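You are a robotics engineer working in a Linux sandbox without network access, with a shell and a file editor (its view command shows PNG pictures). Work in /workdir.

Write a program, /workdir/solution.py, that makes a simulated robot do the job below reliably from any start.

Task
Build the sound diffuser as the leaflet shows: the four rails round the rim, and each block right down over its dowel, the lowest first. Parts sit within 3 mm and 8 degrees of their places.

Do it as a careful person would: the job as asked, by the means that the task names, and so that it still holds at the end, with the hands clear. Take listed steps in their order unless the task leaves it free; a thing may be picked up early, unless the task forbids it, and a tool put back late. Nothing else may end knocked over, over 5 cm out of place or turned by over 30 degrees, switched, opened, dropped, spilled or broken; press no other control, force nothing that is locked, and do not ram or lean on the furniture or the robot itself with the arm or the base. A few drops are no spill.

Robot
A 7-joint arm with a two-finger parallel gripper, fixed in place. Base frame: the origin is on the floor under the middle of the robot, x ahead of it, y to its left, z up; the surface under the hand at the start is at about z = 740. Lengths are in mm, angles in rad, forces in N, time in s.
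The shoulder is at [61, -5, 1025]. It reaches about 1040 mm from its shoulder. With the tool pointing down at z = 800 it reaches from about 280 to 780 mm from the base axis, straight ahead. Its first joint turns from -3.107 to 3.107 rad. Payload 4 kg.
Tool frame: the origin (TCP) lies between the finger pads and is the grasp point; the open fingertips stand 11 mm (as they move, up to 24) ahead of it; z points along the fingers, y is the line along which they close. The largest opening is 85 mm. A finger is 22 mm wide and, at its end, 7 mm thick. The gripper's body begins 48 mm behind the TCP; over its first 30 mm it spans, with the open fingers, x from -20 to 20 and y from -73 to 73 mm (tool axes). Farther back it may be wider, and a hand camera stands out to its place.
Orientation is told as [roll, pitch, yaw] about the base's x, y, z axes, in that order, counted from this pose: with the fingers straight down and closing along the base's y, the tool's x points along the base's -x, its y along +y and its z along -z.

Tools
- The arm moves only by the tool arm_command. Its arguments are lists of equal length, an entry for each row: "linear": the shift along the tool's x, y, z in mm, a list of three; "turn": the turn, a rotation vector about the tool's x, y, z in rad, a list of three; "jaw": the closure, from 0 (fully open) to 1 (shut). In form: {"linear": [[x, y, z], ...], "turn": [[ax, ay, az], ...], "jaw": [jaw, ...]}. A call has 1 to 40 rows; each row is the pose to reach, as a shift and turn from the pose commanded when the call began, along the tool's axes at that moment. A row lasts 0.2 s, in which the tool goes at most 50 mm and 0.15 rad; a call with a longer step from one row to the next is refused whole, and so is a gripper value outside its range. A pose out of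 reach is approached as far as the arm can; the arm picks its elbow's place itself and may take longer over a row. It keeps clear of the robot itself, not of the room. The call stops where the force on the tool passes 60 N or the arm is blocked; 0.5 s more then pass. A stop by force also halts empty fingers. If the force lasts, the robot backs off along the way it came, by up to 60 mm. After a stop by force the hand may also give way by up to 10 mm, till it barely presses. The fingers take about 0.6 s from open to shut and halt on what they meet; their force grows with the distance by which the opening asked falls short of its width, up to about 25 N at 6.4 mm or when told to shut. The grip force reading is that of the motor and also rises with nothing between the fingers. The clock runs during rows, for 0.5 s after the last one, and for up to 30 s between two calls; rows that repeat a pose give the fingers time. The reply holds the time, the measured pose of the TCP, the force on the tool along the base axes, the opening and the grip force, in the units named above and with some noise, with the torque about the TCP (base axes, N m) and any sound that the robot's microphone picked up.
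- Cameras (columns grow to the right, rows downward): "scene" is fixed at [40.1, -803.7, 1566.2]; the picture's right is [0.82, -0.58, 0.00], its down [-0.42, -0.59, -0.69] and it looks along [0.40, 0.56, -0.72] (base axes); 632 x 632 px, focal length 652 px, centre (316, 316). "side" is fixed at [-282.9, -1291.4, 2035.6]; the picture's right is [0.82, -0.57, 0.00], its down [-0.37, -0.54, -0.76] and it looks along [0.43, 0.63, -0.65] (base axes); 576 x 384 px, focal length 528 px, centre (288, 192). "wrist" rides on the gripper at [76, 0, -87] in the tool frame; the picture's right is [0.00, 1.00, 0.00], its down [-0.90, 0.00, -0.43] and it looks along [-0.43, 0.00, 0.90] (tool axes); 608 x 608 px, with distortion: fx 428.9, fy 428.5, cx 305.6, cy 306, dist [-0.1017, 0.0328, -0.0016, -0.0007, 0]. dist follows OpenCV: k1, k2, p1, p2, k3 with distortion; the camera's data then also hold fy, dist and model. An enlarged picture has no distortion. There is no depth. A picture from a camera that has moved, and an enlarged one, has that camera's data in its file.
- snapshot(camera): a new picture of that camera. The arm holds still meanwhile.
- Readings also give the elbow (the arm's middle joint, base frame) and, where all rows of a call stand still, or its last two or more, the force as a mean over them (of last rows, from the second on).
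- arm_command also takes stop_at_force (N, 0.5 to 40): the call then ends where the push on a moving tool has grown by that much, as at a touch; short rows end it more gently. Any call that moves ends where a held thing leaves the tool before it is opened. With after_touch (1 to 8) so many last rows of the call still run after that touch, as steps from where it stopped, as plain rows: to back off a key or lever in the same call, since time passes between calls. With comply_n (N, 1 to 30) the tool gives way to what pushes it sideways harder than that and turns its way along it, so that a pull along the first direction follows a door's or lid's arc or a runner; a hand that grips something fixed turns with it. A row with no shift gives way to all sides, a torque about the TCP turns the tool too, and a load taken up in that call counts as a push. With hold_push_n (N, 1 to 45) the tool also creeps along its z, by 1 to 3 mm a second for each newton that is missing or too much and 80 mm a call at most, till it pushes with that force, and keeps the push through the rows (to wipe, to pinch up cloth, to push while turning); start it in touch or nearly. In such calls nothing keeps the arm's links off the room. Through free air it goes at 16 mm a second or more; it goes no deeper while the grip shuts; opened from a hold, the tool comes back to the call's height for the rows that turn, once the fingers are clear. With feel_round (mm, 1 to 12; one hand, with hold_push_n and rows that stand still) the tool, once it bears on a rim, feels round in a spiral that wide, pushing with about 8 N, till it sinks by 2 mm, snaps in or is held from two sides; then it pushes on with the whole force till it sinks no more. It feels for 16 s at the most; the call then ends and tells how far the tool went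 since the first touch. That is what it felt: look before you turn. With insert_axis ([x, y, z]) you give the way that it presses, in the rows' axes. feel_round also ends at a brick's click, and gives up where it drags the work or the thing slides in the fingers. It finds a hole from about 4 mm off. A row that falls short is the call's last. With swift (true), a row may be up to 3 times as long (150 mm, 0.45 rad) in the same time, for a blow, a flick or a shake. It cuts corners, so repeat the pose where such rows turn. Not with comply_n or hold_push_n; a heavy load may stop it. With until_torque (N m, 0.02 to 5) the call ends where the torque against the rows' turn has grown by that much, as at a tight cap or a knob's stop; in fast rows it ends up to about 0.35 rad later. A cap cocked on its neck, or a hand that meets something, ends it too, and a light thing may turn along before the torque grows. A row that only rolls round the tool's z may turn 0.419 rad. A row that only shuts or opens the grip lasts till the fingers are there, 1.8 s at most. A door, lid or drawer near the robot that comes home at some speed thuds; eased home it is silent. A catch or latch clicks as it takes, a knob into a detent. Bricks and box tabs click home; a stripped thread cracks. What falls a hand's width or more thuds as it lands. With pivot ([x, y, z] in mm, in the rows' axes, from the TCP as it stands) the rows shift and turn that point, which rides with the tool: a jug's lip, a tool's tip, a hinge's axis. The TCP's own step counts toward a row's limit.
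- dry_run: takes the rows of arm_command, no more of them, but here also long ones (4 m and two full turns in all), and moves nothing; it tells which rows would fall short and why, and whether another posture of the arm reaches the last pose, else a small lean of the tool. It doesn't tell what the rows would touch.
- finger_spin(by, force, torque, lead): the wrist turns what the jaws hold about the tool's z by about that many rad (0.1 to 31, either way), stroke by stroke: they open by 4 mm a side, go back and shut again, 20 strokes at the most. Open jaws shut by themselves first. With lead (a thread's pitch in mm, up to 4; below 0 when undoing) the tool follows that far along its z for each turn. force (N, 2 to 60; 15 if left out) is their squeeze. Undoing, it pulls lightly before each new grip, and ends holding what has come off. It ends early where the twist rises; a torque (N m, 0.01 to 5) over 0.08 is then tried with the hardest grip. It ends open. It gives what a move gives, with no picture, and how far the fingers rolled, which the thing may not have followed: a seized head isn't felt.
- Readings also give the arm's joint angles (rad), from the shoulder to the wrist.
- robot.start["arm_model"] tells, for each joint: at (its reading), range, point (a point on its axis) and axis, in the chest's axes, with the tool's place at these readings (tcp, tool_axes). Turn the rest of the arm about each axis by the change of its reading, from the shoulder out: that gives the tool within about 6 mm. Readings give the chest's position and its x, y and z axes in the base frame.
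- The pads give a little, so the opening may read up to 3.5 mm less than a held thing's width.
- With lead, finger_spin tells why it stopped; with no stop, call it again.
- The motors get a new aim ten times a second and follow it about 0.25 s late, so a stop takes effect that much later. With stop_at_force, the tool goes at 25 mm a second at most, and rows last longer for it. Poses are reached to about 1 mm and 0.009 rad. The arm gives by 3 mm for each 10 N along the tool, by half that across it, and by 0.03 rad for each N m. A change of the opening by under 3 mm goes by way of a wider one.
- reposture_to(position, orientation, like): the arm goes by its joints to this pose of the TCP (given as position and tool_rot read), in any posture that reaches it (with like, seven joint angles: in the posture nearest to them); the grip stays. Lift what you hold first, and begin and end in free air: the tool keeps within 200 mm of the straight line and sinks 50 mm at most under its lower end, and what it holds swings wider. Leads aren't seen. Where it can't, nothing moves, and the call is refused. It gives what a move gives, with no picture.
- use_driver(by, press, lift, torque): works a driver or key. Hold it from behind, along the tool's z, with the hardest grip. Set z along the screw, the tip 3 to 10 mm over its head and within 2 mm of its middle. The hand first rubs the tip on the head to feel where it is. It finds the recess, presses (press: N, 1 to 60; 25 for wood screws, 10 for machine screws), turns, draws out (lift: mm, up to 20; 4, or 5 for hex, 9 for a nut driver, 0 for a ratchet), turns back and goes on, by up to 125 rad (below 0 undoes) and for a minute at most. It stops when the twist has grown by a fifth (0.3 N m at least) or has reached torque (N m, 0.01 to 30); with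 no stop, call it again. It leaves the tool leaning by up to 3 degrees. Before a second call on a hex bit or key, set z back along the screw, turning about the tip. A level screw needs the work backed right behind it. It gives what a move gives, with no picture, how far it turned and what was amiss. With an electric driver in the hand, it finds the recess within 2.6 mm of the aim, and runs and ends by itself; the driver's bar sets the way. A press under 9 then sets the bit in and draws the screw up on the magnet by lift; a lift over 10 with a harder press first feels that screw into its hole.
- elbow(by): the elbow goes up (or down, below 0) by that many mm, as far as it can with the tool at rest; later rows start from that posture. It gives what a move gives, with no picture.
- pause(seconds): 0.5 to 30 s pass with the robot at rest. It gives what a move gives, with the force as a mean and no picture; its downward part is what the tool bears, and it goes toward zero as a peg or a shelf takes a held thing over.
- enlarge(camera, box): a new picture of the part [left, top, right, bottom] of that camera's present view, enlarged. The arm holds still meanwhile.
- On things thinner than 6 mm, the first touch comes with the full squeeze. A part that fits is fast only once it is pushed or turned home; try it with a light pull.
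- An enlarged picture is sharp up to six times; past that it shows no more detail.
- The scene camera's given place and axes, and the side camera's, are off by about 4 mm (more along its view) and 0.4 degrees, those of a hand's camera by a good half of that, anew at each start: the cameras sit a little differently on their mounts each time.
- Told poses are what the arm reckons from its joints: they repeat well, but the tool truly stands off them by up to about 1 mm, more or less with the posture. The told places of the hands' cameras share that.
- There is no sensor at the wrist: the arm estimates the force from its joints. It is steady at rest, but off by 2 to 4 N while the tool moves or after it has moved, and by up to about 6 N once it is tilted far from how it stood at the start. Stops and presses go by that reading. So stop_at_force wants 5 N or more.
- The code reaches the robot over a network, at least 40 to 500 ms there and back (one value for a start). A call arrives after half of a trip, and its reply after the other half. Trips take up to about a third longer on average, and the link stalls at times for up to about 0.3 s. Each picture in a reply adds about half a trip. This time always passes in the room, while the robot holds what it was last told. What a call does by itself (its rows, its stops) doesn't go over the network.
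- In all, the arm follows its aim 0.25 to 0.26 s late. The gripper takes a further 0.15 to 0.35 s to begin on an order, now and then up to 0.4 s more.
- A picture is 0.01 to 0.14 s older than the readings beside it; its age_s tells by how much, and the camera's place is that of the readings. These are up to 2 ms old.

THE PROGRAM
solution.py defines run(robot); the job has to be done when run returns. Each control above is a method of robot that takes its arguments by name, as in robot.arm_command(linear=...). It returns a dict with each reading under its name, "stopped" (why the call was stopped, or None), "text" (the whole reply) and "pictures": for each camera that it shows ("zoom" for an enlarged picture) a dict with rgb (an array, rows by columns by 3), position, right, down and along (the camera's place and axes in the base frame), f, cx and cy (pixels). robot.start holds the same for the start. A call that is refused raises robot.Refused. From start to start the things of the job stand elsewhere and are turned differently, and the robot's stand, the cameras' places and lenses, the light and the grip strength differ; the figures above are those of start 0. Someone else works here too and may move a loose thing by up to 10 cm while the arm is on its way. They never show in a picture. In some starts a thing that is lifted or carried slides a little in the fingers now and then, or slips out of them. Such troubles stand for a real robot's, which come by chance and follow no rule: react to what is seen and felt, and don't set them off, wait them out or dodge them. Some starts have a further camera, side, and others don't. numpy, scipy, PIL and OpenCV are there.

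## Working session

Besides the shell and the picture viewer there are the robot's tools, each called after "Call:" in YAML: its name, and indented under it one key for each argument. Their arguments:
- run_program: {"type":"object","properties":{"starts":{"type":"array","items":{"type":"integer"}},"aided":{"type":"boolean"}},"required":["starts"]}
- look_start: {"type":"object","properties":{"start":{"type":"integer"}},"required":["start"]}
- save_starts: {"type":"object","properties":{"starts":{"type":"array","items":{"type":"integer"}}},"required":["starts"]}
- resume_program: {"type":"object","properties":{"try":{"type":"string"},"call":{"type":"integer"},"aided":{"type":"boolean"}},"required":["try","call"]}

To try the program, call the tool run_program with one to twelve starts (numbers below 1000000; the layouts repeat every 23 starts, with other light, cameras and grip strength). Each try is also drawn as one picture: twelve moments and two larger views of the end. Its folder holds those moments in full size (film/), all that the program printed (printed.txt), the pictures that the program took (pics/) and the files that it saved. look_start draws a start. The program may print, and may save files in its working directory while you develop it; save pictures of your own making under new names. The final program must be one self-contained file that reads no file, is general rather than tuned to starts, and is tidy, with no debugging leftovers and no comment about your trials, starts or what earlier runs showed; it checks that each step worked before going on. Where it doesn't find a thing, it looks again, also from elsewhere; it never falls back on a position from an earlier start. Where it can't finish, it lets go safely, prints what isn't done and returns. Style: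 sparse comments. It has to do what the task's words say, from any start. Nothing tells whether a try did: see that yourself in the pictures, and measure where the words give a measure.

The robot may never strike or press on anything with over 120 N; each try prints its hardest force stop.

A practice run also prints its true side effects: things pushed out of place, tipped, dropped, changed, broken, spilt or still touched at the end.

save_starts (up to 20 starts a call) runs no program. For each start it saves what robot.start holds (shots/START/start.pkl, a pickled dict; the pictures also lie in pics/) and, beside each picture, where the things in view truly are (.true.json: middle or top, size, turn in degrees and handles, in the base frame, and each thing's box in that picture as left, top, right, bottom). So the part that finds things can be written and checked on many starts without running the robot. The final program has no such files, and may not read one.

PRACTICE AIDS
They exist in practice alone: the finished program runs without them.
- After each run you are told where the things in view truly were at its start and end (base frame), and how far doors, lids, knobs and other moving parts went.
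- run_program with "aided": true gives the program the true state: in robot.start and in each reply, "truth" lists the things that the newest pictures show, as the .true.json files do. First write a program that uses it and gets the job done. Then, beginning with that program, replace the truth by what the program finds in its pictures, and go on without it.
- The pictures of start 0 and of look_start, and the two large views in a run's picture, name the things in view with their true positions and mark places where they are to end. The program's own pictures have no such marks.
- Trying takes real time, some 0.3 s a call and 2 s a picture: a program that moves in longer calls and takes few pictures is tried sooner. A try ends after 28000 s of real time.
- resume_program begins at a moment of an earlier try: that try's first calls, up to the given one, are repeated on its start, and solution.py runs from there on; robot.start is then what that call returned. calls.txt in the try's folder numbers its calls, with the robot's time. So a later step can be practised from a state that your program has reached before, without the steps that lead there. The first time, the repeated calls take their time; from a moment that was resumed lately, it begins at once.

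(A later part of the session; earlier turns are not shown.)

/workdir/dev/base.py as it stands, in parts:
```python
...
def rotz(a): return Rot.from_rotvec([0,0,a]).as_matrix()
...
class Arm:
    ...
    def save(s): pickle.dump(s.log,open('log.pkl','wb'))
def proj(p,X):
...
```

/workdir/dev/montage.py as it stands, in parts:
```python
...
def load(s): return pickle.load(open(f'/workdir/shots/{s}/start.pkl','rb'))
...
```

Call:
run_program:
  starts: [7,11,12,15,36,21]
  aided: true

```text
start 7: the program ran to its end; ended at 47 s after 22 calls; force stops 0; side effects: none; picture: runs/007_start7/film.png
truly, at the start (base frame, mm): dowel board middle [496.0, -193.0, 755.0], turned 6.0 degrees; frame rail middle [617.0, -695.0, 751.0], turned -41.0 degrees; frame rail middle [662.0, -568.0, 751.0], turned -17.0 degrees; frame rail middle [540.0, 192.0, 751.0], turned 5.0 degrees; frame rail middle [547.0, 300.0, 751.0], turned 144.0 degrees; white block middle [455.0, -348.0, 752.0], turned -83.0 degrees; white block middle [392.0, -379.0, 752.0], turned -129.0 degrees; white block middle [456.0, -17.0, 752.0], turned -116.0 degrees; white block middle [339.0, -471.0, 752.0], turned -97.0 degrees; orange block middle [365.0, 30.0, 765.0], turned -69.0 degrees; orange block middle [575.0, -370.0, 765.0], turned -85.0 degrees; orange block middle [554.0, 65.0, 765.0], turned -81.0 degrees; orange block middle [377.0, 111.0, 765.0], turned -102.0 degrees; teal block middle [580.0, -428.0, 777.0], turned -90.0 degrees; teal block middle [561.0, -7.0, 777.0], turned 176.0 degrees; teal block middle [595.0, -483.0, 777.0], turned -93.0 degrees
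truly, at the end (base frame, mm): dowel board middle [496.0, -193.0, 755.0], turned 6.0 degrees; frame rail middle [617.0, -695.0, 751.0], turned -41.0 degrees; frame rail middle [662.0, -568.0, 751.0], turned -17.0 degrees; frame rail middle [540.0, 192.0, 751.0], turned 5.0 degrees; frame rail middle [547.0, 300.0, 751.0], turned 144.0 degrees; white block middle [455.0, -348.0, 752.0], turned -83.0 degrees; white block middle [392.0, -379.0, 752.0], turned -129.0 degrees; white block middle [456.0, -17.0, 752.0], turned -116.0 degrees; white block middle [339.0, -471.0, 752.0], turned -97.0 degrees; orange block middle [365.0, 30.0, 765.0], turned -69.0 degrees; orange block middle [575.0, -370.0, 765.0], turned -85.0 degrees; orange block middle [554.0, 65.0, 765.0], turned -81.0 degrees; orange block middle [377.0, 111.0, 765.0], turned -102.0 degrees; teal block middle [580.0, -428.0, 777.0], turned -90.0 degrees; teal block middle [561.0, -7.0, 777.0], turned 176.0 degrees; teal block middle [595.0, -483.0, 777.0], turned -93.0 degrees
mid -0.2641586763167586 2700
go t 1.1 [ 403.1  205.6 1100. ] err [-0.1  0.1 -0.4] None F [0.5, 0.8, 0.0] w 85.3 0.0 stop None q [0.225, 0.23, -0.407, 1.443, 0.091, 1.484, 2.512] [5.76, -0.524]
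repost 17.4 [0.564, 0.208, 0.033, 1.449, -0.005, 1.487, -2.829] None
go t 22.3 [ 249.6 -437.  1104.1] err [ 0.   0.7 -0.6] [ 0.004  0.    -0.001] F [-1.4, 0.2, -0.9] w 85.3 0.0 stop None q [-0.735, 0.499, 0.78, 1.124, -0.319, 1.7, -2.681] [0.698, -6.283]
go t 25.2 [ 420.8 -311.  1104.1] err [-1.3 -1.1 -0.9] [-0.003 -0.001  0.001] F [-1.3, 2.0, 1.2] w 85.3 0.1 stop None q [-0.346, 0.476, 0.654, 1.126, -0.258, 1.679, -2.723] [0.349, -6.283]
go t 27.4 [ 520.1 -123.1 1104.1] err [-0.   0.7  0.2] [-0.005  0.005 -0.001] F [-2.2, -0.4, 0.0] w 85.3 0.0 stop None q [0.038, 0.463, 0.518, 1.114, -0.195, 1.676, -2.782] [0.349, -6.283]
go t 30.3 [ 527.9   89.3 1104.1] err [ 1.2 -1.8  1.9] [ 0.006 -0.006  0.002] F [0.1, 1.0, -0.5] w 85.3 0.1 stop None q [0.374, 0.443, 0.328, 1.112, -0.126, 1.658, -2.833] [0.349, -6.283]
go t 32.6 [ 456.2  264.4 1104.1] err [0.2 1.7 0.2] [-0.001  0.001 -0.002] F [-1.0, 0.5, 1.1] w 85.3 0.0 stop None q [0.707, 0.445, 0.195, 1.1, -0.068, 1.662, -2.889] [0.175, -6.283]
go t 35.3 [ 614.3  329.9 1132.6] err [-0.3 -0.1 -0.3] [-0.003  0.003 -0.004] F [0.4, -1.1, 1.3] w 85.3 0.0 stop None q [0.567, 0.614, 0.188, 0.775, -0.216, 1.463, -2.798] [0.349, -6.283]
go t 37.7 [ 699.    88.  1132.6] err [ 1.5  0.5 -0.4] [ 0.007 -0.     0.005] F [-0.9, -0.2, 0.6] w 85.3 0.2 stop None q [0.204, 0.618, 0.293, 0.78, -0.3, 1.464, -2.754] [0.349, -6.283]
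go t 40.3 [ 673.7 -198.7 1132.6] err [-1.7 -0.5  0.3] [ 0.002  0.001 -0.   ] F [0.1, 0.5, 1.7] w 85.3 0.1 stop None q [-0.206, 0.616, 0.384, 0.791, -0.351, 1.473, -2.73] [0.349, -6.109]
go t 42.9 [ 526.2 -445.9 1132.6] err [-0.6  0.1  0.9] [-0.002 -0.003 -0.001] F [0.1, 0.2, 1.1] w 85.3 0.1 stop None q [-0.607, 0.623, 0.504, 0.798, -0.433, 1.482, -2.695] [0.349, -6.109]
go t 46.2 [ 285.8 -604.2 1132.6] err [1.4 1.7 0.7] [-0.004 -0.003 -0.001] F [-0.8, -0.4, 1.2] w 85.3 0.0 stop None q [-1.011, 0.634, 0.62, 0.803, -0.51, 1.497, -2.665] [0.349, -6.109]

start 11: the program ran to its end; ended at 41 s after 22 calls; force stops 0; side effects: none; picture: runs/007_start11/film.png
truly, at the start (base frame, mm): dowel board middle [517.0, -186.0, 755.0], turned -102.0 degrees; frame rail middle [513.0, -675.0, 751.0], turned 126.0 degrees; frame rail middle [624.0, -548.0, 751.0], turned -1.0 degrees; frame rail middle [541.0, 187.0, 751.0], turned 3.0 degrees; frame rail middle [679.0, 299.0, 751.0], turned -176.0 degrees; white block middle [471.0, -356.0, 752.0], turned -76.0 degrees; white block middle [405.0, -411.0, 752.0], turned -95.0 degrees; white block middle [440.0, -14.0, 752.0], turned -83.0 degrees; white block middle [482.0, -480.0, 752.0], turned -59.0 degrees; orange block middle [592.0, 110.0, 765.0], turned 178.0 degrees; orange block middle [545.0, -350.0, 765.0], turned -85.0 degrees; orange block middle [513.0, 75.0, 765.0], turned -88.0 degrees; orange block middle [344.0, 119.0, 765.0], turned -81.0 degrees; teal block middle [568.0, -405.0, 777.0], turned -88.0 degrees; teal block middle [541.0, -20.0, 777.0], turned -72.0 degrees; teal block middle [550.0, -469.0, 777.0], turned -82.0 degrees
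truly, at the end (base frame, mm): dowel board middle [517.0, -186.0, 755.0], turned -102.0 degrees; frame rail middle [513.0, -675.0, 751.0], turned 126.0 degrees; frame rail middle [624.0, -548.0, 751.0], turned -1.0 degrees; frame rail middle [541.0, 187.0, 751.0], turned 3.0 degrees; frame rail middle [679.0, 299.0, 751.0], turned -176.0 degrees; white block middle [471.0, -356.0, 752.0], turned -76.0 degrees; white block middle [405.0, -411.0, 752.0], turned -95.0 degrees; white block middle [440.0, -14.0, 752.0], turned -83.0 degrees; white block middle [482.0, -480.0, 752.0], turned -59.0 degrees; orange block middle [592.0, 110.0, 765.0], turned 178.0 degrees; orange block middle [545.0, -350.0, 765.0], turned -85.0 degrees; orange block middle [513.0, 75.0, 765.0], turned -88.0 degrees; orange block middle [344.0, 119.0, 765.0], turned -81.0 degrees; teal block middle [568.0, -405.0, 777.0], turned -88.0 degrees; teal block middle [541.0, -20.0, 777.0], turned -72.0 degrees; teal block middle [550.0, -469.0, 777.0], turned -82.0 degrees
mid -0.23605239214956233 3384
go t 1.0 [ 458.4  -35.9 1100. ] err [-0.1  0.2 -0.3] None F [-1.8, -0.5, 0.2] w 85.1 0.0 stop None q [2.169, -0.805, 1.283, 1.478, 0.801, 1.84, 2.407] [6.283, -0.698]
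repost 16.8 [-0.045, 0.208, 0.063, 1.449, -0.014, 1.487, -2.819] None
go t 20.3 [ 261.8 -431.5 1104.1] err [-0.3  1.5  0.3] [-0.001 -0.003 -0.005] F [-0.7, 0.3, -0.5] w 85.1 0.1 stop None q [-0.829, 0.457, 0.532, 1.122, -0.206, 1.67, -2.777] [0.349, -6.283]
go t 22.9 [ 429.4 -300.8 1104.1] err [-1.9 -1.5 -0.3] [-0.     0.004  0.003] F [-1.2, 0.0, 0.5] w 85.1 0.0 stop None q [-0.48, 0.449, 0.356, 1.112, -0.131, 1.663, -2.826] [0.349, -6.283]
go t 24.6 [ 523.4 -110.1 1104.1] err [1.  0.7 0.5] [-0.    -0.     0.001] F [-1.4, -0.8, -0.2] w 85.1 0.0 stop None q [-0.103, 0.443, 0.22, 1.105, -0.079, 1.66, -2.876] [0.175, -6.283]
go t 26.3 [ 525.2  102.4 1104.1] err [ 0.6 -0.2 -0.9] [-0.009 -0.001 -0.001] F [-1.4, -1.0, -1.1] w 85.1 0.1 stop None q [0.248, 0.443, 0.038, 1.103, 0.003, 1.655, -2.943] [0.175, -6.283]
go t 28.8 [ 448.6  275.5 1104.1] err [0.8 0.1 2.1] [ 0.006  0.001 -0.004] F [-0.6, -0.4, 1.6] w 85.1 0.1 stop None q [0.569, 0.447, -0.084, 1.093, 0.04, 1.66, -2.976] [0.175, -6.283]
go t 31.0 [ 604.8  345.4 1132.6] err [-0.5  1.3  0.2] [ 0.001 -0.001  0.   ] F [-1.6, -1.5, -1.0] w 85.1 0.1 stop None q [0.476, 0.618, -0.113, 0.77, -0.012, 1.445, -2.889] [0.175, -6.283]
go t 33.1 [ 696.3  106.  1132.6] err [ 0.4 -0.8 -0.8] [ 0.008 -0.002  0.005] F [-0.1, -1.6, 0.3] w 85.1 0.1 stop None q [0.101, 0.613, -0.028, 0.78, -0.086, 1.442, -2.847] [0.175, -6.283]
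go t 35.2 [ 679.  -181.4 1132.6] err [-0.7  0.3  2.3] [-0.003  0.004 -0.002] F [0.0, 0.1, 0.3] w 85.1 0.1 stop None q [-0.293, 0.613, 0.089, 0.764, -0.147, 1.464, -2.826] [0.349, -6.283]
go t 38.1 [ 538.5 -432.6 1132.6] err [0.4 1.1 0.8] [-0.003 -0.002  0.   ] F [-3.1, 1.1, 1.3] w 85.1 0.0 stop None q [-0.698, 0.607, 0.199, 0.785, -0.227, 1.454, -2.789] [0.349, -6.283]
go t 41.0 [ 302.7 -597.7 1132.6] err [-0.8 -0.3 -0.4] [-0.004 -0.003 -0.001] F [-1.7, -0.6, -2.2] w 85.1 0.1 stop None q [-1.093, 0.613, 0.346, 0.794, -0.326, 1.461, -2.744] [0.349, -6.109]

start 12: the program ran to its end; ended at 42 s after 22 calls; force stops 0; side effects: none; picture: runs/007_start12/film.png
truly, at the start (base frame, mm): dowel board middle [567.0, -291.0, 755.0], turned -93.0 degrees; frame rail middle [544.0, -758.0, 751.0], turned -146.0 degrees; frame rail middle [601.0, -656.0, 751.0], turned -176.0 degrees; frame rail middle [551.0, 98.0, 751.0], turned 6.0 degrees; frame rail middle [681.0, 176.0, 751.0], turned 3.0 degrees; white block middle [452.0, -461.0, 752.0], turned -57.0 degrees; white block middle [389.0, -489.0, 752.0], turned -150.0 degrees; white block middle [404.0, -277.0, 752.0], turned -175.0 degrees; white block middle [421.0, -559.0, 752.0], turned -54.0 degrees; orange block middle [435.0, -124.0, 765.0], turned -102.0 degrees; orange block middle [540.0, -478.0, 765.0], turned -85.0 degrees; orange block middle [484.0, -46.0, 765.0], turned -65.0 degrees; orange block middle [401.0, -26.0, 765.0], turned 38.0 degrees; teal block middle [533.0, -536.0, 777.0], turned -100.0 degrees; teal block middle [566.0, -90.0, 777.0], turned -86.0 degrees; teal block middle [535.0, -593.0, 777.0], turned -109.0 degrees
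truly, at the end (base frame, mm): dowel board middle [567.0, -291.0, 755.0], turned -93.0 degrees; frame rail middle [544.0, -758.0, 751.0], turned -146.0 degrees; frame rail middle [601.0, -656.0, 751.0], turned -176.0 degrees; frame rail middle [551.0, 98.0, 751.0], turned 6.0 degrees; frame rail middle [681.0, 176.0, 751.0], turned 3.0 degrees; white block middle [452.0, -461.0, 752.0], turned -57.0 degrees; white block middle [389.0, -489.0, 752.0], turned -150.0 degrees; white block middle [404.0, -277.0, 752.0], turned -175.0 degrees; white block middle [421.0, -559.0, 752.0], turned -54.0 degrees; orange block middle [435.0, -124.0, 765.0], turned -102.0 degrees; orange block middle [540.0, -478.0, 765.0], turned -85.0 degrees; orange block middle [484.0, -46.0, 765.0], turned -65.0 degrees; orange block middle [401.0, -26.0, 765.0], turned 38.0 degrees; teal block middle [533.0, -536.0, 777.0], turned -100.0 degrees; teal block middle [566.0, -90.0, 777.0], turned -86.0 degrees; teal block middle [535.0, -593.0, 777.0], turned -109.0 degrees
mid -0.40438800470269487 1505
go t 1.3 [ 427.9  157.  1100. ] err [ 0.1 -0.1 -0.3] None F [0.3, 1.4, 0.2] w 85.2 0.0 stop None q [-0.202, 0.3, -0.834, 1.431, 0.223, 1.504, 2.517] [5.76, -1.222]
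repost 17.5 [0.426, 0.206, 0.033, 1.45, -0.009, 1.485, -2.834] None
go t 22.2 [ 186.6 -459.2 1104.1] err [2.9 0.2 0.9] [-0.004 -0.002  0.003] F [0.4, -0.1, -2.9] w 85.2 0.0 stop None q [-0.866, 0.497, 0.784, 1.124, -0.321, 1.696, -2.681] [0.698, -6.283]
go t 24.8 [ 373.8 -358.4 1104.1] err [-0.8 -1.5 -0.1] [ 0.001  0.001 -0.004] F [0.5, 1.1, -0.9] w 85.2 0.0 stop None q [-0.485, 0.482, 0.663, 1.117, -0.265, 1.686, -2.724] [0.349, -6.283]
go t 26.7 [ 498.4 -186.2 1104.1] err [-1.2  0.9 -0.5] [-0.002  0.001  0.004] F [0.4, 0.8, 0.6] w 85.2 0.0 stop None q [-0.098, 0.459, 0.527, 1.124, -0.201, 1.669, -2.773] [0.349, -6.283]
go t 28.5 [ 535.8   23.  1104.1] err [0.2 0.2 1.5] [ 0.003 -0.004  0.   ] F [1.1, 0.2, -0.7] w 85.2 0.0 stop None q [0.246, 0.445, 0.342, 1.112, -0.129, 1.662, -2.834] [0.349, -6.283]
go t 31.0 [ 489.3  206.5 1104.1] err [ 0.8 -0.6 -0.1] [ 0.001  0.002 -0.002] F [0.7, 0.6, -1.8] w 85.2 0.0 stop None q [0.569, 0.443, 0.211, 1.105, -0.077, 1.66, -2.878] [0.175, -6.283]
go t 33.3 [ 655.   249.2 1132.6] err [-0.4  0.9 -0.1] [-0.004  0.002  0.002] F [0.1, 1.3, 0.1] w 85.2 0.1 stop None q [0.435, 0.614, 0.204, 0.773, -0.227, 1.463, -2.791] [0.349, -6.283]
go t 35.3 [ 705.1   -2.2 1132.6] err [ 0.2 -0.  -0.8] [ 0.005 -0.001  0.002] F [0.9, 2.6, -0.2] w 85.2 0.1 stop None q [0.058, 0.614, 0.274, 0.784, -0.284, 1.464, -2.761] [0.349, -6.283]
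go t 37.5 [ 639.9 -282.5 1132.6] err [-0.9  0.   0.1] [-0.002  0.001 -0.004] F [1.3, 2.5, -0.4] w 85.2 0.0 stop None q [-0.335, 0.618, 0.407, 0.789, -0.363, 1.477, -2.73] [0.349, -6.109]
go t 39.7 [ 459.3 -506.6 1132.6] err [ 0.  -0.3  0.5] [ 0.004 -0.001  0.002] F [1.3, 1.5, 0.3] w 85.2 0.0 stop None q [-0.749, 0.635, 0.52, 0.777, -0.449, 1.503, -2.693] [0.349, -6.109]
go t 41.9 [ 199.2 -629.9 1132.6] err [ 0.4  0.1 -0.7] [-0.003 -0.001  0.003] F [1.6, 1.7, 0.3] w 85.2 0.1 stop None q [-1.161, 0.635, 0.602, 0.801, -0.499, 1.494, -2.665] [0.349, -6.109]

start 15: the program ran to its end; ended at 26 s after 22 calls; force stops 0; side effects: none; picture: runs/007_start15/film.png
truly, at the start (base frame, mm): dowel board middle [455.0, -465.0, 755.0], turned -134.0 degrees; frame rail middle [51.0, -622.0, 751.0], turned -49.0 degrees; frame rail middle [238.0, -766.0, 751.0], turned -51.0 degrees; frame rail middle [683.0, -129.0, 751.0], turned -44.0 degrees; frame rail middle [722.0, -89.0, 751.0], turned -45.0 degrees; white block middle [271.0, -403.0, 752.0], turned -112.0 degrees; white block middle [217.0, -504.0, 752.0], turned -158.0 degrees; white block middle [410.0, -176.0, 752.0], turned 12.0 degrees; white block middle [164.0, -461.0, 752.0], turned -166.0 degrees; orange block middle [573.0, -185.0, 765.0], turned -111.0 degrees; orange block middle [318.0, -540.0, 765.0], turned -139.0 degrees; orange block middle [498.0, -263.0, 765.0], turned -124.0 degrees; orange block middle [512.0, -101.0, 765.0], turned -117.0 degrees; teal block middle [290.0, -633.0, 777.0], turned -146.0 degrees; teal block middle [385.0, -314.0, 777.0], turned -154.0 degrees; teal block middle [263.0, -572.0, 777.0], turned -112.0 degrees
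truly, at the end (base frame, mm): dowel board middle [455.0, -465.0, 755.0], turned -134.0 degrees; frame rail middle [51.0, -622.0, 751.0], turned -49.0 degrees; frame rail middle [238.0, -766.0, 751.0], turned -51.0 degrees; frame rail middle [683.0, -129.0, 751.0], turned -44.0 degrees; frame rail middle [722.0, -89.0, 751.0], turned -45.0 degrees; white block middle [271.0, -403.0, 752.0], turned -112.0 degrees; white block middle [217.0, -504.0, 752.0], turned -158.0 degrees; white block middle [410.0, -176.0, 752.0], turned 12.0 degrees; white block middle [164.0, -461.0, 752.0], turned -166.0 degrees; orange block middle [573.0, -185.0, 765.0], turned -111.0 degrees; orange block middle [318.0, -540.0, 765.0], turned -139.0 degrees; orange block middle [498.0, -263.0, 765.0], turned -124.0 degrees; orange block middle [512.0, -101.0, 765.0], turned -117.0 degrees; teal block middle [290.0, -633.0, 777.0], turned -146.0 degrees; teal block middle [385.0, -314.0, 777.0], turned -154.0 degrees; teal block middle [263.0, -572.0, 777.0], turned -112.0 degrees
mid -0.7916688236812388 1565
go t 1.4 [ 124.7 -394.7 1100. ] err [ 0.4  0.6 -0.4] None F [1.8, 0.3, -0.4] w 85.1 0.1 stop None q [-1.162, 0.202, 0.316, 1.464, -0.065, 1.48, -1.662] [1.396, -4.887]
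repost 5.5 [-1.34, 0.206, 0.093, 1.452, -0.021, 1.484, -2.817] None
go t 6.8 [   3.8 -473.  1104.1] err [-0.   0.4  0.3] [ 0.006  0.    -0.   ] F [1.4, 0.5, 0.7] w 85.1 0.1 stop None q [-1.559, 0.447, 0.222, 1.101, -0.077, 1.667, -2.876] [0.175, -6.283]
go t 8.4 [ 215.2 -450.3 1104.1] err [ 0.4  0.  -0.3] [-0.005  0.01   0.002] F [1.5, -0.2, -0.2] w 85.1 0.0 stop None q [-1.18, 0.44, 0.082, 1.107, -0.012, 1.653, -2.927] [0.175, -6.283]
go t 10.9 [ 395.6 -338.  1104.1] err [ 0.1 -0.5  1.6] [-0.003 -0.008 -0.005] F [0.3, 0.0, -0.8] w 85.1 0.1 stop None q [-0.855, 0.443, -0.122, 1.101, 0.059, 1.653, -2.991] [0.175, -6.283]
go t 12.6 [ 509.2 -158.4 1104.1] err [-0.3  0.9  0. ] [0.002 0.001 0.006] F [1.1, 0.8, 0.1] w 85.1 0.1 stop None q [-0.485, 0.459, -0.271, 1.096, 0.124, 1.662, -3.033] [0.0, -6.283]
go t 14.3 [ 535.4   29.  1104.1] err [-0.3 -0.7  0.5] [-0.006  0.002 -0.001] F [1.6, -0.2, 0.3] w 85.1 0.0 stop None q [-0.124, 0.468, -0.347, 1.091, 0.164, 1.669, -3.067] [0.0, -6.283]
go t 16.4 [ 705.     6.1 1132.6] err [-0.   0.1 -0.1] [ 0.007 -0.001  0.001] F [-0.7, 1.1, -0.8] w 85.1 0.0 stop None q [-0.159, 0.632, -0.307, 0.77, 0.113, 1.443, -2.943] [0.175, -6.283]
go t 18.3 [ 656.5 -245.6 1132.6] err [-1.  -0.6  1. ] [ 0.001 -0.001 -0.004] F [0.5, 0.1, 0.1] w 85.1 0.1 stop None q [-0.534, 0.625, -0.244, 0.766, 0.075, 1.449, -2.927] [0.175, -6.283]
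go t 21.1 [ 490.3 -480.6 1132.6] err [ 1.5  0.8 -0.2] [-0.002 -0.002  0.005] F [1.6, 0.4, -0.1] w 85.1 0.0 stop None q [-0.932, 0.616, -0.12, 0.777, -0.01, 1.44, -2.885] [0.175, -6.283]
go t 23.4 [ 238.4 -619.9 1132.6] err [-1.1  0.8  0.6] [-0.  0. -0.] F [0.3, 0.6, 0.9] w 85.1 0.1 stop None q [-1.349, 0.613, -0.028, 0.773, -0.073, 1.45, -2.857] [0.175, -6.283]
go t 26.2 [ -49.  -635.8 1132.6] err [ 1.2 -0.7  0.9] [-0.001 -0.    -0.   ] F [0.3, -0.6, 0.4] w 85.1 0.0 stop None q [-1.74, 0.613, 0.113, 0.771, -0.168, 1.456, -2.819] [0.349, -6.283]

start 36: the program ran to its end; ended at 38 s after 22 calls; force stops 0; side effects: none; picture: runs/007_start36/film.png
truly, at the start (base frame, mm): dowel board middle [504.0, -223.0, 755.0], turned -95.0 degrees; frame rail middle [611.0, -666.0, 751.0], turned 7.0 degrees; frame rail middle [526.0, -608.0, 751.0], turned -2.0 degrees; frame rail middle [647.0, 147.0, 751.0], turned 13.0 degrees; frame rail middle [699.0, 274.0, 751.0], turned -1.0 degrees; white block middle [380.0, -382.0, 752.0], turned -114.0 degrees; white block middle [451.0, -409.0, 752.0], turned -111.0 degrees; white block middle [459.0, -47.0, 752.0], turned -82.0 degrees; white block middle [431.0, -531.0, 752.0], turned -94.0 degrees; orange block middle [384.0, 14.0, 765.0], turned -65.0 degrees; orange block middle [527.0, -382.0, 765.0], turned -97.0 degrees; orange block middle [468.0, 21.0, 765.0], turned -84.0 degrees; orange block middle [538.0, 22.0, 765.0], turned -108.0 degrees; teal block middle [536.0, -467.0, 777.0], turned -71.0 degrees; teal block middle [541.0, -46.0, 777.0], turned 99.0 degrees; teal block middle [554.0, -555.0, 777.0], turned -109.0 degrees
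truly, at the end (base frame, mm): dowel board middle [504.0, -223.0, 755.0], turned -95.0 degrees; frame rail middle [611.0, -666.0, 751.0], turned 7.0 degrees; frame rail middle [526.0, -608.0, 751.0], turned -2.0 degrees; frame rail middle [647.0, 147.0, 751.0], turned 13.0 degrees; frame rail middle [699.0, 274.0, 751.0], turned -1.0 degrees; white block middle [380.0, -382.0, 752.0], turned -114.0 degrees; white block middle [451.0, -409.0, 752.0], turned -111.0 degrees; white block middle [459.0, -47.0, 752.0], turned -82.0 degrees; white block middle [431.0, -531.0, 752.0], turned -94.0 degrees; orange block middle [384.0, 14.0, 765.0], turned -65.0 degrees; orange block middle [527.0, -382.0, 765.0], turned -97.0 degrees; orange block middle [468.0, 21.0, 765.0], turned -84.0 degrees; orange block middle [538.0, 22.0, 765.0], turned -108.0 degrees; teal block middle [536.0, -467.0, 777.0], turned -71.0 degrees; teal block middle [541.0, -46.0, 777.0], turned 99.0 degrees; teal block middle [554.0, -555.0, 777.0], turned -109.0 degrees
mid -0.3995974264084622 3831
go t 1.0 [ 457.8  -41.5 1100. ] err [ 0.1 -0.2  0.1] None F [0.7, -0.1, 0.5] w 85.1 0.0 stop None q [2.155, -0.808, 1.281, 1.477, 0.803, 1.843, 2.423] [6.283, -0.698]
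repost 16.8 [-0.03, 0.204, 0.094, 1.454, -0.017, 1.482, -2.819] None
go t 20.1 [ 188.8 -458.6 1104.1] err [-2.3  0.1 -1. ] [ 0.003  0.001 -0.003] F [0.8, -0.9, 1.1] w 85.1 0.0 stop None q [-0.953, 0.475, 0.62, 1.122, -0.244, 1.681, -2.738] [0.349, -6.283]
go t 22.4 [ 375.5 -356.9 1104.1] err [ 0.7  0.6 -0.3] [-0.001  0.002 -0.   ] F [0.6, 0.6, 0.4] w 85.1 0.1 stop None q [-0.583, 0.457, 0.457, 1.115, -0.175, 1.669, -2.8] [0.349, -6.283]
go t 24.1 [ 499.3 -184.1 1104.1] err [-0.4  0.2  0.7] [-0.004  0.002  0.003] F [0.4, 1.8, 0.1] w 85.1 0.0 stop None q [-0.23, 0.443, 0.283, 1.11, -0.099, 1.662, -2.855] [0.349, -6.283]
go t 25.7 [ 535.7   25.3 1104.1] err [ 0.7 -0.6  1.6] [ 0.005 -0.001  0.   ] F [1.1, -1.1, 2.3] w 85.1 0.1 stop None q [0.136, 0.442, 0.147, 1.101, -0.052, 1.66, -2.897] [0.175, -6.283]
go t 27.3 [ 488.3  208.5 1104.1] err [ 0.4  0.8 -0.2] [-0.004 -0.006 -0.006] F [2.4, -1.4, 1.0] w 85.1 0.0 stop None q [0.452, 0.442, -0.016, 1.105, 0.023, 1.651, -2.964] [0.175, -6.283]
go t 28.8 [ 653.8  252.1 1132.6] err [ 0.1 -0.5 -1.3] [0.003 0.01  0.003] F [0.7, 0.2, 1.3] w 85.1 0.2 stop None q [0.347, 0.621, -0.009, 0.761, -0.094, 1.461, -2.847] [0.175, -6.283]
go t 30.7 [7.0510e+02 9.0000e-01 1.1326e+03] err [-0.9 -0.9  0. ] [ 0.003 -0.004 -0.002] F [1.0, -0.6, 1.9] w 85.1 0.1 stop None q [-0.014, 0.604, 0.086, 0.791, -0.154, 1.44, -2.82] [0.349, -6.283]
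go t 32.8 [ 641.3 -279.7 1132.6] err [0.3 0.2 0.9] [ 0.002 -0.003  0.006] F [1.3, -0.5, 1.4] w 85.1 0.1 stop None q [-0.422, 0.611, 0.187, 0.78, -0.223, 1.456, -2.786] [0.349, -6.283]
go t 35.5 [ 461.7 -504.7 1132.6] err [1.1 2.2 1.3] [-0.003  0.001 -0.004] F [1.9, -0.2, -0.3] w 85.1 0.0 stop None q [-0.819, 0.609, 0.295, 0.789, -0.283, 1.461, -2.77] [0.349, -6.283]
go t 37.7 [ 202.2 -629.2 1132.6] err [-1.  -0.1  0.2] [0.001 0.    0.005] F [1.4, -0.3, 0.1] w 85.1 0.1 stop None q [-1.225, 0.623, 0.431, 0.782, -0.386, 1.484, -2.712] [0.349, -6.109]

start 21: the program ran to its end; ended at 34 s after 22 calls; force stops 0; side effects: none; picture: runs/007_start21/film.png
truly, at the start (base frame, mm): dowel board middle [393.0, -71.0, 755.0], turned -8.0 degrees; frame rail middle [442.0, -544.0, 751.0], turned -161.0 degrees; frame rail middle [516.0, -461.0, 751.0], turned 2.0 degrees; frame rail middle [512.0, 299.0, 751.0], turned -2.0 degrees; frame rail middle [488.0, 393.0, 751.0], turned -1.0 degrees; white block middle [476.0, -249.0, 752.0], turned -77.0 degrees; white block middle [407.0, -243.0, 752.0], turned -64.0 degrees; white block middle [444.0, 85.0, 752.0], turned -92.0 degrees; white block middle [481.0, -311.0, 752.0], turned -95.0 degrees; orange block middle [395.0, 170.0, 765.0], turned -101.0 degrees; orange block middle [570.0, -173.0, 765.0], turned -108.0 degrees; orange block middle [598.0, 188.0, 765.0], turned -92.0 degrees; orange block middle [447.0, 210.0, 765.0], turned -90.0 degrees; teal block middle [537.0, -307.0, 777.0], turned -87.0 degrees; teal block middle [602.0, 75.0, 777.0], turned 160.0 degrees; teal block middle [418.0, -333.0, 777.0], turned -107.0 degrees
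truly, at the end (base frame, mm): dowel board middle [393.0, -71.0, 755.0], turned -8.0 degrees; frame rail middle [442.0, -544.0, 751.0], turned -161.0 degrees; frame rail middle [516.0, -461.0, 751.0], turned 2.0 degrees; frame rail middle [512.0, 299.0, 751.0], turned -2.0 degrees; frame rail middle [488.0, 393.0, 751.0], turned -1.0 degrees; white block middle [476.0, -249.0, 752.0], turned -77.0 degrees; white block middle [407.0, -243.0, 752.0], turned -64.0 degrees; white block middle [444.0, 85.0, 752.0], turned -92.0 degrees; white block middle [481.0, -311.0, 752.0], turned -95.0 degrees; orange block middle [395.0, 170.0, 765.0], turned -101.0 degrees; orange block middle [570.0, -173.0, 765.0], turned -108.0 degrees; orange block middle [598.0, 188.0, 765.0], turned -92.0 degrees; orange block middle [447.0, 210.0, 765.0], turned -90.0 degrees; teal block middle [537.0, -307.0, 777.0], turned -87.0 degrees; teal block middle [602.0, 75.0, 777.0], turned 160.0 degrees; teal block middle [418.0, -333.0, 777.0], turned -107.0 degrees
mid -0.1482776962673239 2503
go t 1.7 [ 424.  -165.8 1100. ] err [-0.7  0.3  0. ] None F [-1.0, -0.5, 2.2] w 85.1 0.1 stop None q [0.108, 0.227, 0.7, 1.471, -0.145, 1.494, -2.553] [0.524, -5.76]
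repost 4.4 [-0.394, 0.206, 0.051, 1.452, -0.012, 1.482, -2.82] None
go t 7.4 [ 298.8 -412.1 1104.1] err [-0.6  0.6  1.4] [ 0.002  0.002 -0.004] F [-1.5, -1.8, 0.9] w 85.1 0.2 stop None q [-0.846, 0.447, 0.344, 1.108, -0.127, 1.669, -2.84] [0.349, -6.283]
go t 10.6 [ 454.3 -267.2 1104.1] err [-0.8 -0.4 -0.8] [ 0.     0.001 -0.002] F [0.7, -0.3, 0.9] w 85.1 0.1 stop None q [-0.492, 0.44, 0.176, 1.112, -0.061, 1.655, -2.89] [0.175, -6.283]
go t 13.0 [ 531.3  -69.1 1104.1] err [-0.5  1.1 -0.8] [-0.011 -0.002 -0.   ] F [-1.1, -1.6, 0.2] w 85.1 0.0 stop None q [-0.131, 0.44, 0.005, 1.11, 0.019, 1.649, -2.955] [0.175, -6.283]
go t 15.5 [ 514.4  142.8 1104.1] err [-0.2 -0.4  1.2] [ 0.004 -0.001  0.002] F [-1.1, -1.0, 2.3] w 85.1 0.1 stop None q [0.218, 0.449, -0.155, 1.098, 0.072, 1.658, -2.993] [0.175, -6.283]
go t 18.6 [ 423.   308.5 1104.1] err [ 0.6 -0.5  0.9] [ 0.003  0.001 -0.003] F [-1.9, -0.4, 0.4] w 85.1 0.0 stop None q [0.559, 0.457, -0.262, 1.093, 0.117, 1.662, -3.033] [0.0, -6.283]
go t 20.9 [ 572.4  391.8 1132.6] err [ 0.4  1.  -0.6] [-0.004  0.008  0.004] F [-1.8, -1.2, 2.4] w 85.1 0.1 stop None q [0.504, 0.641, -0.271, 0.745, 0.094, 1.466, -2.932] [0.175, -6.283]
go t 24.3 [ 684.6  161.3 1132.6] err [-0.9  0.5  0.9] [ 0.002 -0.004  0.001] F [-2.8, -0.5, 3.8] w 85.1 0.1 stop None q [0.134, 0.616, -0.185, 0.777, 0.031, 1.438, -2.906] [0.175, -6.283]
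go t 27.2 [ 692.6 -126.4 1132.6] err [-1.1 -0.7 -1. ] [ 0.    -0.004 -0.001] F [-0.9, -1.0, 2.4] w 85.1 0.0 stop None q [-0.272, 0.607, -0.066, 0.791, -0.049, 1.431, -2.868] [0.175, -6.283]
go t 30.2 [ 574.6 -389.  1132.6] err [-0.5  1.1 -0.2] [-0.    -0.001 -0.002] F [-1.6, 0.8, 0.5] w 85.1 0.1 stop None q [-0.67, 0.607, 0.054, 0.782, -0.129, 1.445, -2.834] [0.175, -6.283]
go t 33.7 [ 354.2 -574.1 1132.6] err [ 1.7 -0.2  0.6] [-0.001 -0.001  0.   ] F [-1.8, -0.2, 1.2] w 85.1 0.1 stop None q [-1.075, 0.614, 0.166, 0.773, -0.206, 1.457, -2.801] [0.349, -6.283]
```

```bash
cd /workdir; cat > dev/sheet.py <<'E'
import pickle, numpy as np, cv2, sys
from PIL import Image
def sheet(ims,out,cols=5,size=380):
    ims=[cv2.resize(np.ascontiguousarray(i),(size,size),interpolation=cv2.INTER_AREA) for i in ims]
    while len(ims)%cols: ims.append(ims[0]*0)
    Image.fromarray(np.vstack([np.hstack(ims[i:i+cols]) for i in range(0,len(ims),cols)])).save(out)
E
python3 - <<'E'
import sys; sys.path.insert(0,'dev')
from sheet import *
ims=[]
for s in (7,11):
    L=pickle.load(open(f'runs/007_start{s}/log.pkl','rb')); ims+=[l[2]['rgb'] for l in L[1:6]]+[l[2]['rgb'] for l in L[:5:-1]]
sheet(ims,'view/m1.png',5,330)
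ims=[pickle.load(open(f'shots/{s}/start.pkl','rb'))['pictures']['wrist']['rgb'] for s in range(40)]
sheet(ims,'view/m2.png',10,170)
E
```

```text
(no output)
```

View /workdir/view/m1.png

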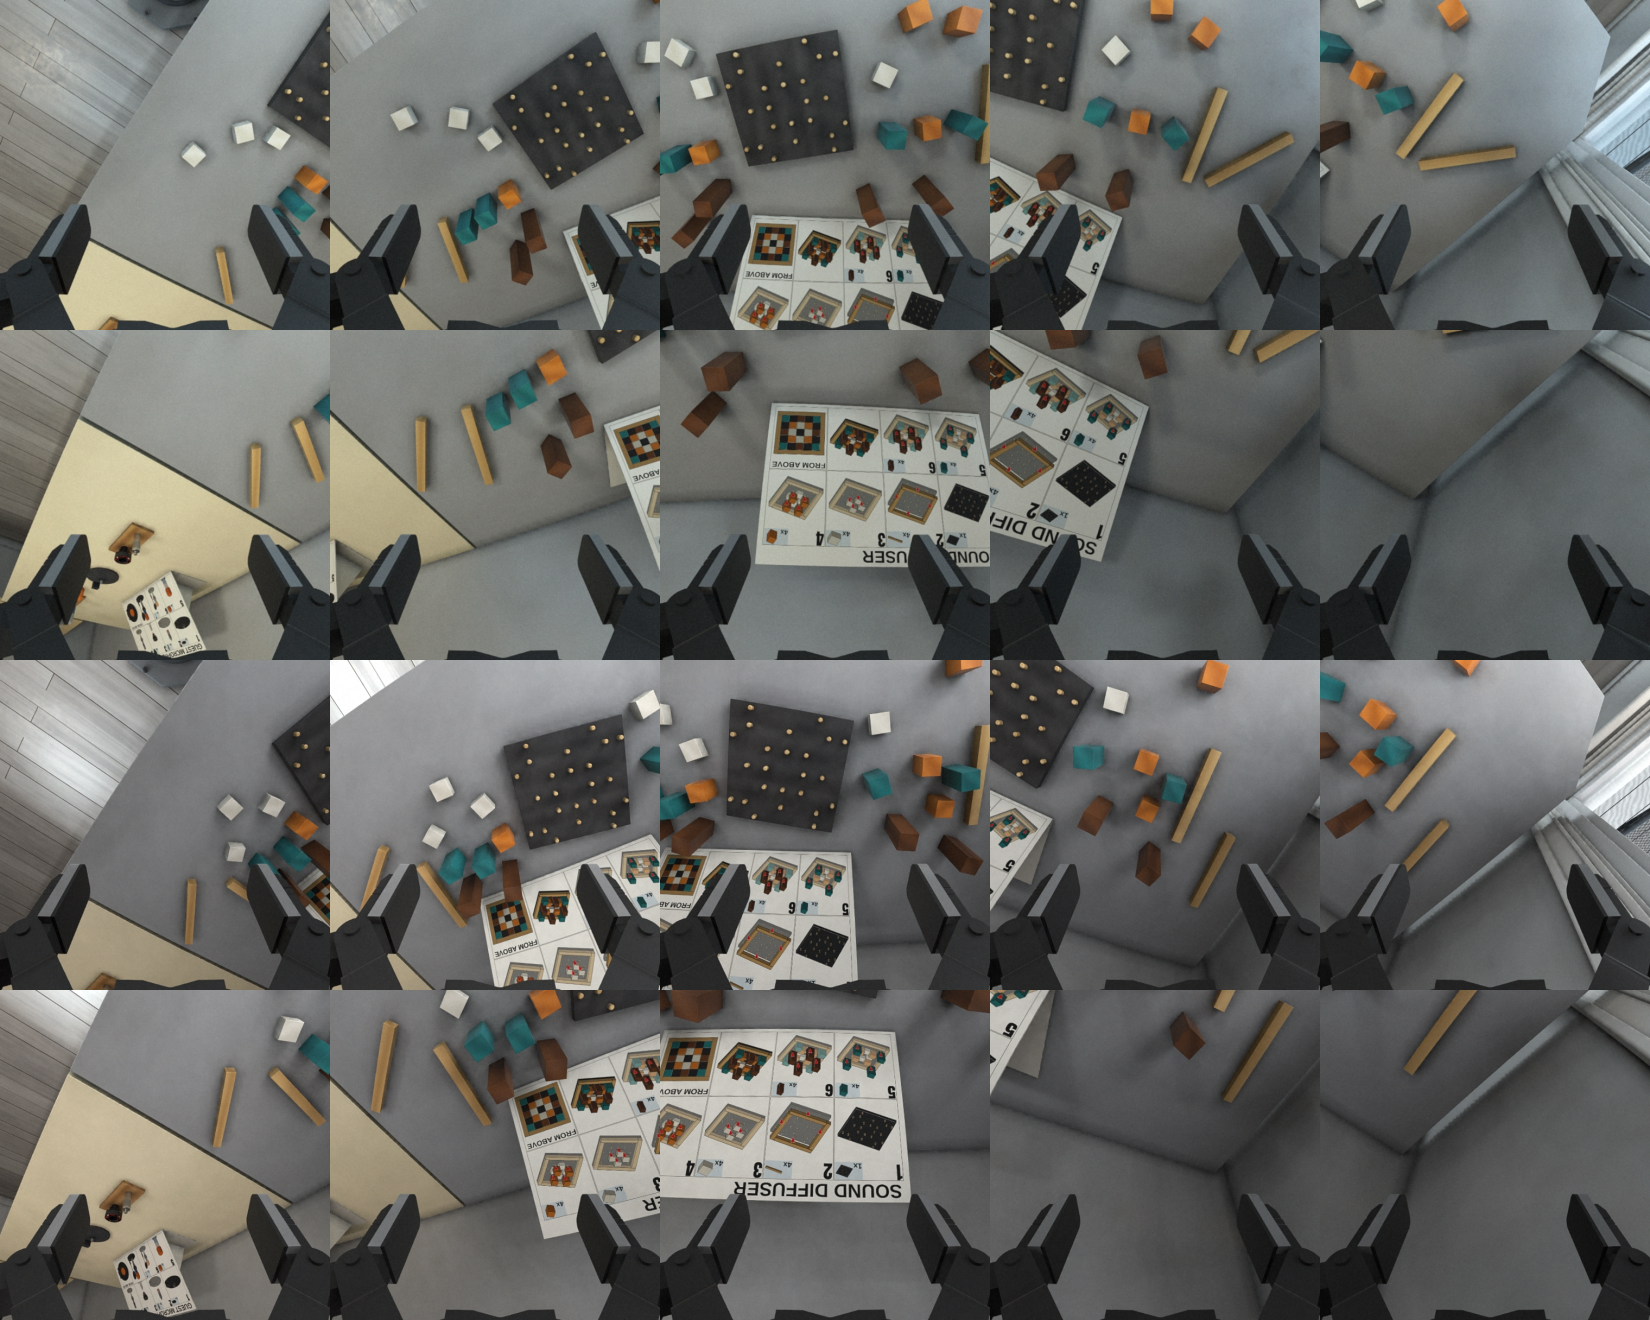

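View /workdir/view/m2.png

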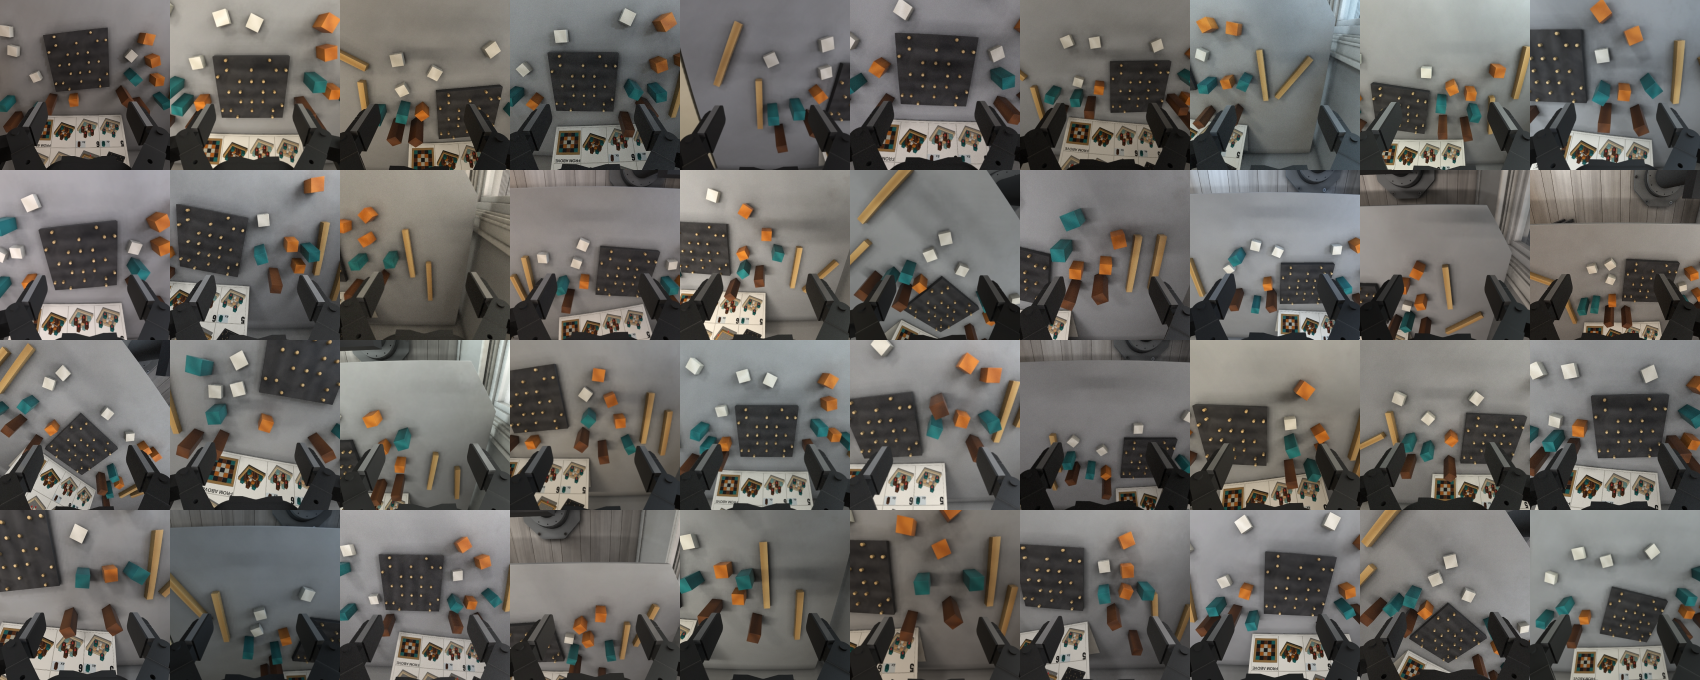

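```bash
cd /workdir
python3 - <<'E'
import sys; sys.path.insert(0,'dev')
from base import *
import json
from PIL import Image
H=np.zeros((400,400)); C={}
canvas=np.zeros((600,1200,3),np.uint8)
for s in range(40):
    p=pickle.load(open(f'shots/{s}/start.pkl','rb'))['pictures']['wrist']
    im=cv2.GaussianBlur(p['rgb'].astype(np.float32),(0,0),1.2)+3
    lg=np.log(im); a=lg[...,0]-lg[...,1]; b=lg[...,1]-lg[...,2]
    m=(np.hypot(a,b)<0.3)&(im[...,1]>50); m[360:]=0
    ref=np.median(lg[m],0); lg-=ref
    a=lg[...,0]-lg[...,1]; b=lg[...,1]-lg[...,2]; v=lg[...,0]
    g=np.hypot(*np.gradient(lg[...,0]))+np.hypot(*np.gradient(lg[...,2])); flat=cv2.dilate(g,np.ones((3,3)))<0.04
    flat[400:]=0
    sel=flat&((np.hypot(a,b)>0.15)|(np.random.rand(608,608)<0.01))
    col=p['rgb'][sel]
    canvas[np.clip(450-b[sel]*300,0,599).astype(int),np.clip(330+a[sel]*250,0,599).astype(int)]=col
    canvas[np.clip(250-v[sel]*200,0,599).astype(int),np.clip(930+a[sel]*250,600,1199).astype(int)]=col
    T=json.load(open(f'shots/{s}/pics/000_wrist.true.json'))['things']
    for t in T:
        u=proj(p,[t['centre'][0],t['centre'][1],t['foot_top_z'][1] if 'board' not in t['name'] else 757])[0]
        if 'box' in t and 10<u[0]<598 and 10<u[1]<350: C.setdefault(t['name'],[]).append([x[int(u[1]),int(u[0])] for x in (a,b,v)])
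for k,x in C.items(): print(k,len(x)); print(np.round(np.percentile(x,[0,5,50,95,100],axis=0).T,2))
for a in np.arange(-1.2,1.01,0.2):
    cv2.line(canvas,(int(330+a*250),590),(int(330+a*250),599),(255,255,255)); cv2.putText(canvas,'%.1f'%a,(int(320+a*250),585),0,0.35,(255,255,255)); cv2.putText(canvas,'%.1f'%a,(int(920+a*250),585),0,0.35,(255,255,255))
for b in np.arange(-1.6,1.5,0.2):
    cv2.putText(canvas,'%.1f'%b,(0,int(453-b*300)),0,0.35,(255,255,255)); cv2.putText(canvas,'%.1f'%b,(600,int(253-b*200)),0,0.35,(255,255,255))
Image.fromarray(canvas).save('view/m1.png')
E
```

```text
dowel board 19
[[-0.01  0.01  0.02  0.04  0.04]
 [-0.05 -0.02  0.    0.02  0.03]
 [-0.94 -0.94 -0.81 -0.58 -0.57]]
white block 80
[[-0.02  0.02  0.03  0.04  0.04]
 [ 0.02  0.04  0.06  0.08  0.09]
 [ 0.29  0.34  0.45  0.58  0.78]]
orange block 56
[[0.42 0.46 0.52 0.56 0.57]
 [0.48 0.6  0.8  0.91 0.94]
 [0.09 0.11 0.34 0.51 0.54]]
teal block 22
[[-0.92 -0.92 -0.88 -0.8  -0.75]
 [-0.02 -0.01 -0.    0.02  0.05]
 [-1.22 -1.17 -1.05 -0.84 -0.74]]
frame rail 19
[[0.19 0.2  0.22 0.26 0.28]
 [0.39 0.4  0.44 0.48 0.51]
 [0.12 0.14 0.24 0.35 0.36]]
```

View /workdir/view/m1.png

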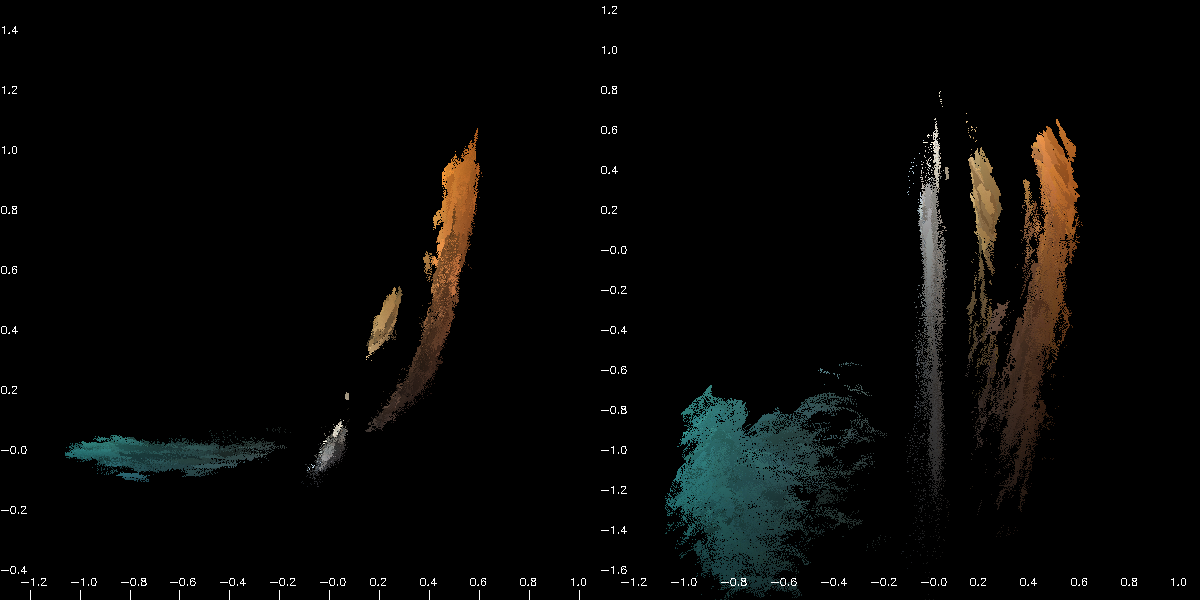

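```bash
cd /workdir; python3 - <<'E'
import sys; sys.path.insert(0,'dev')
from base import *
import json
from PIL import Image
from scipy.optimize import least_squares
np.set_printoptions(suppress=True,precision=1)
cs={0:[(414,70),(602,173),(499,335),(346,212)],8:[(1019-632,36),(1186-632,116),(1109-632,255),(965-632,166)],7:[(415,89),(532,192),(440,317),(347,203)],22:[(363,1385-1264),(523,1447-1264),(461,1597-1264),(314,1500-1264)],10:[(461,669-632),(622,819-632),(498,951-632),(377,803-632)]}
def corners(x):
    X,Y,yaw,W,H,lean=x; R=rotz(yaw); u=R[:,1]; up=R[:,0]*np.sin(lean)+np.array([0,0,np.cos(lean)]); o=np.array([X,Y,742])
    return np.array([o+u*W/2+up*H,o-u*W/2+up*H,o-u*W/2,o+u*W/2])
ims=[]
for s,c in cs.items():
    p=pickle.load(open(f'shots/{s}/start.pkl','rb'))['pictures']['scene']
    r=least_squares(lambda x:(proj(p,corners(x))-c).ravel(),[750,-100,0,400,300,0.6]); print(s,r.x[:2],np.degrees(r.x[2]).round(1),r.x[3:5],np.degrees(r.x[5]).round(1),np.abs(r.fun).max().round(1))
    H=cv2.getPerspectiveTransform(np.float32(proj(p,corners(r.x))),np.float32([(40,40),(840,40),(840,640),(40,640)]))
    ims.append(cv2.warpPerspective(p['rgb'],H,(880,680),flags=cv2.INTER_CUBIC))
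m=np.median([i*(200/np.percentile(i,70)) for i in ims],0).clip(0,255).astype(np.uint8)
Image.fromarray(m).save('view/m1.png')
E
```

```text
0 [ 721.8 -164.7] 0.9 [420.6 302.6] 29.4 0.6
8 [852.1  -8.8] 1.5 [422.7 297.4] 29.9 1.3
7 [ 763.5 -103.5] -5.2 [415.2 296.4] 30.0 1.1
22 [796.8  79.8] 1.0 [446.2 289.6] 25.2 3.1
10 [835.1  31.3] 1.6 [416.3 301. ] 30.2 0.3
```

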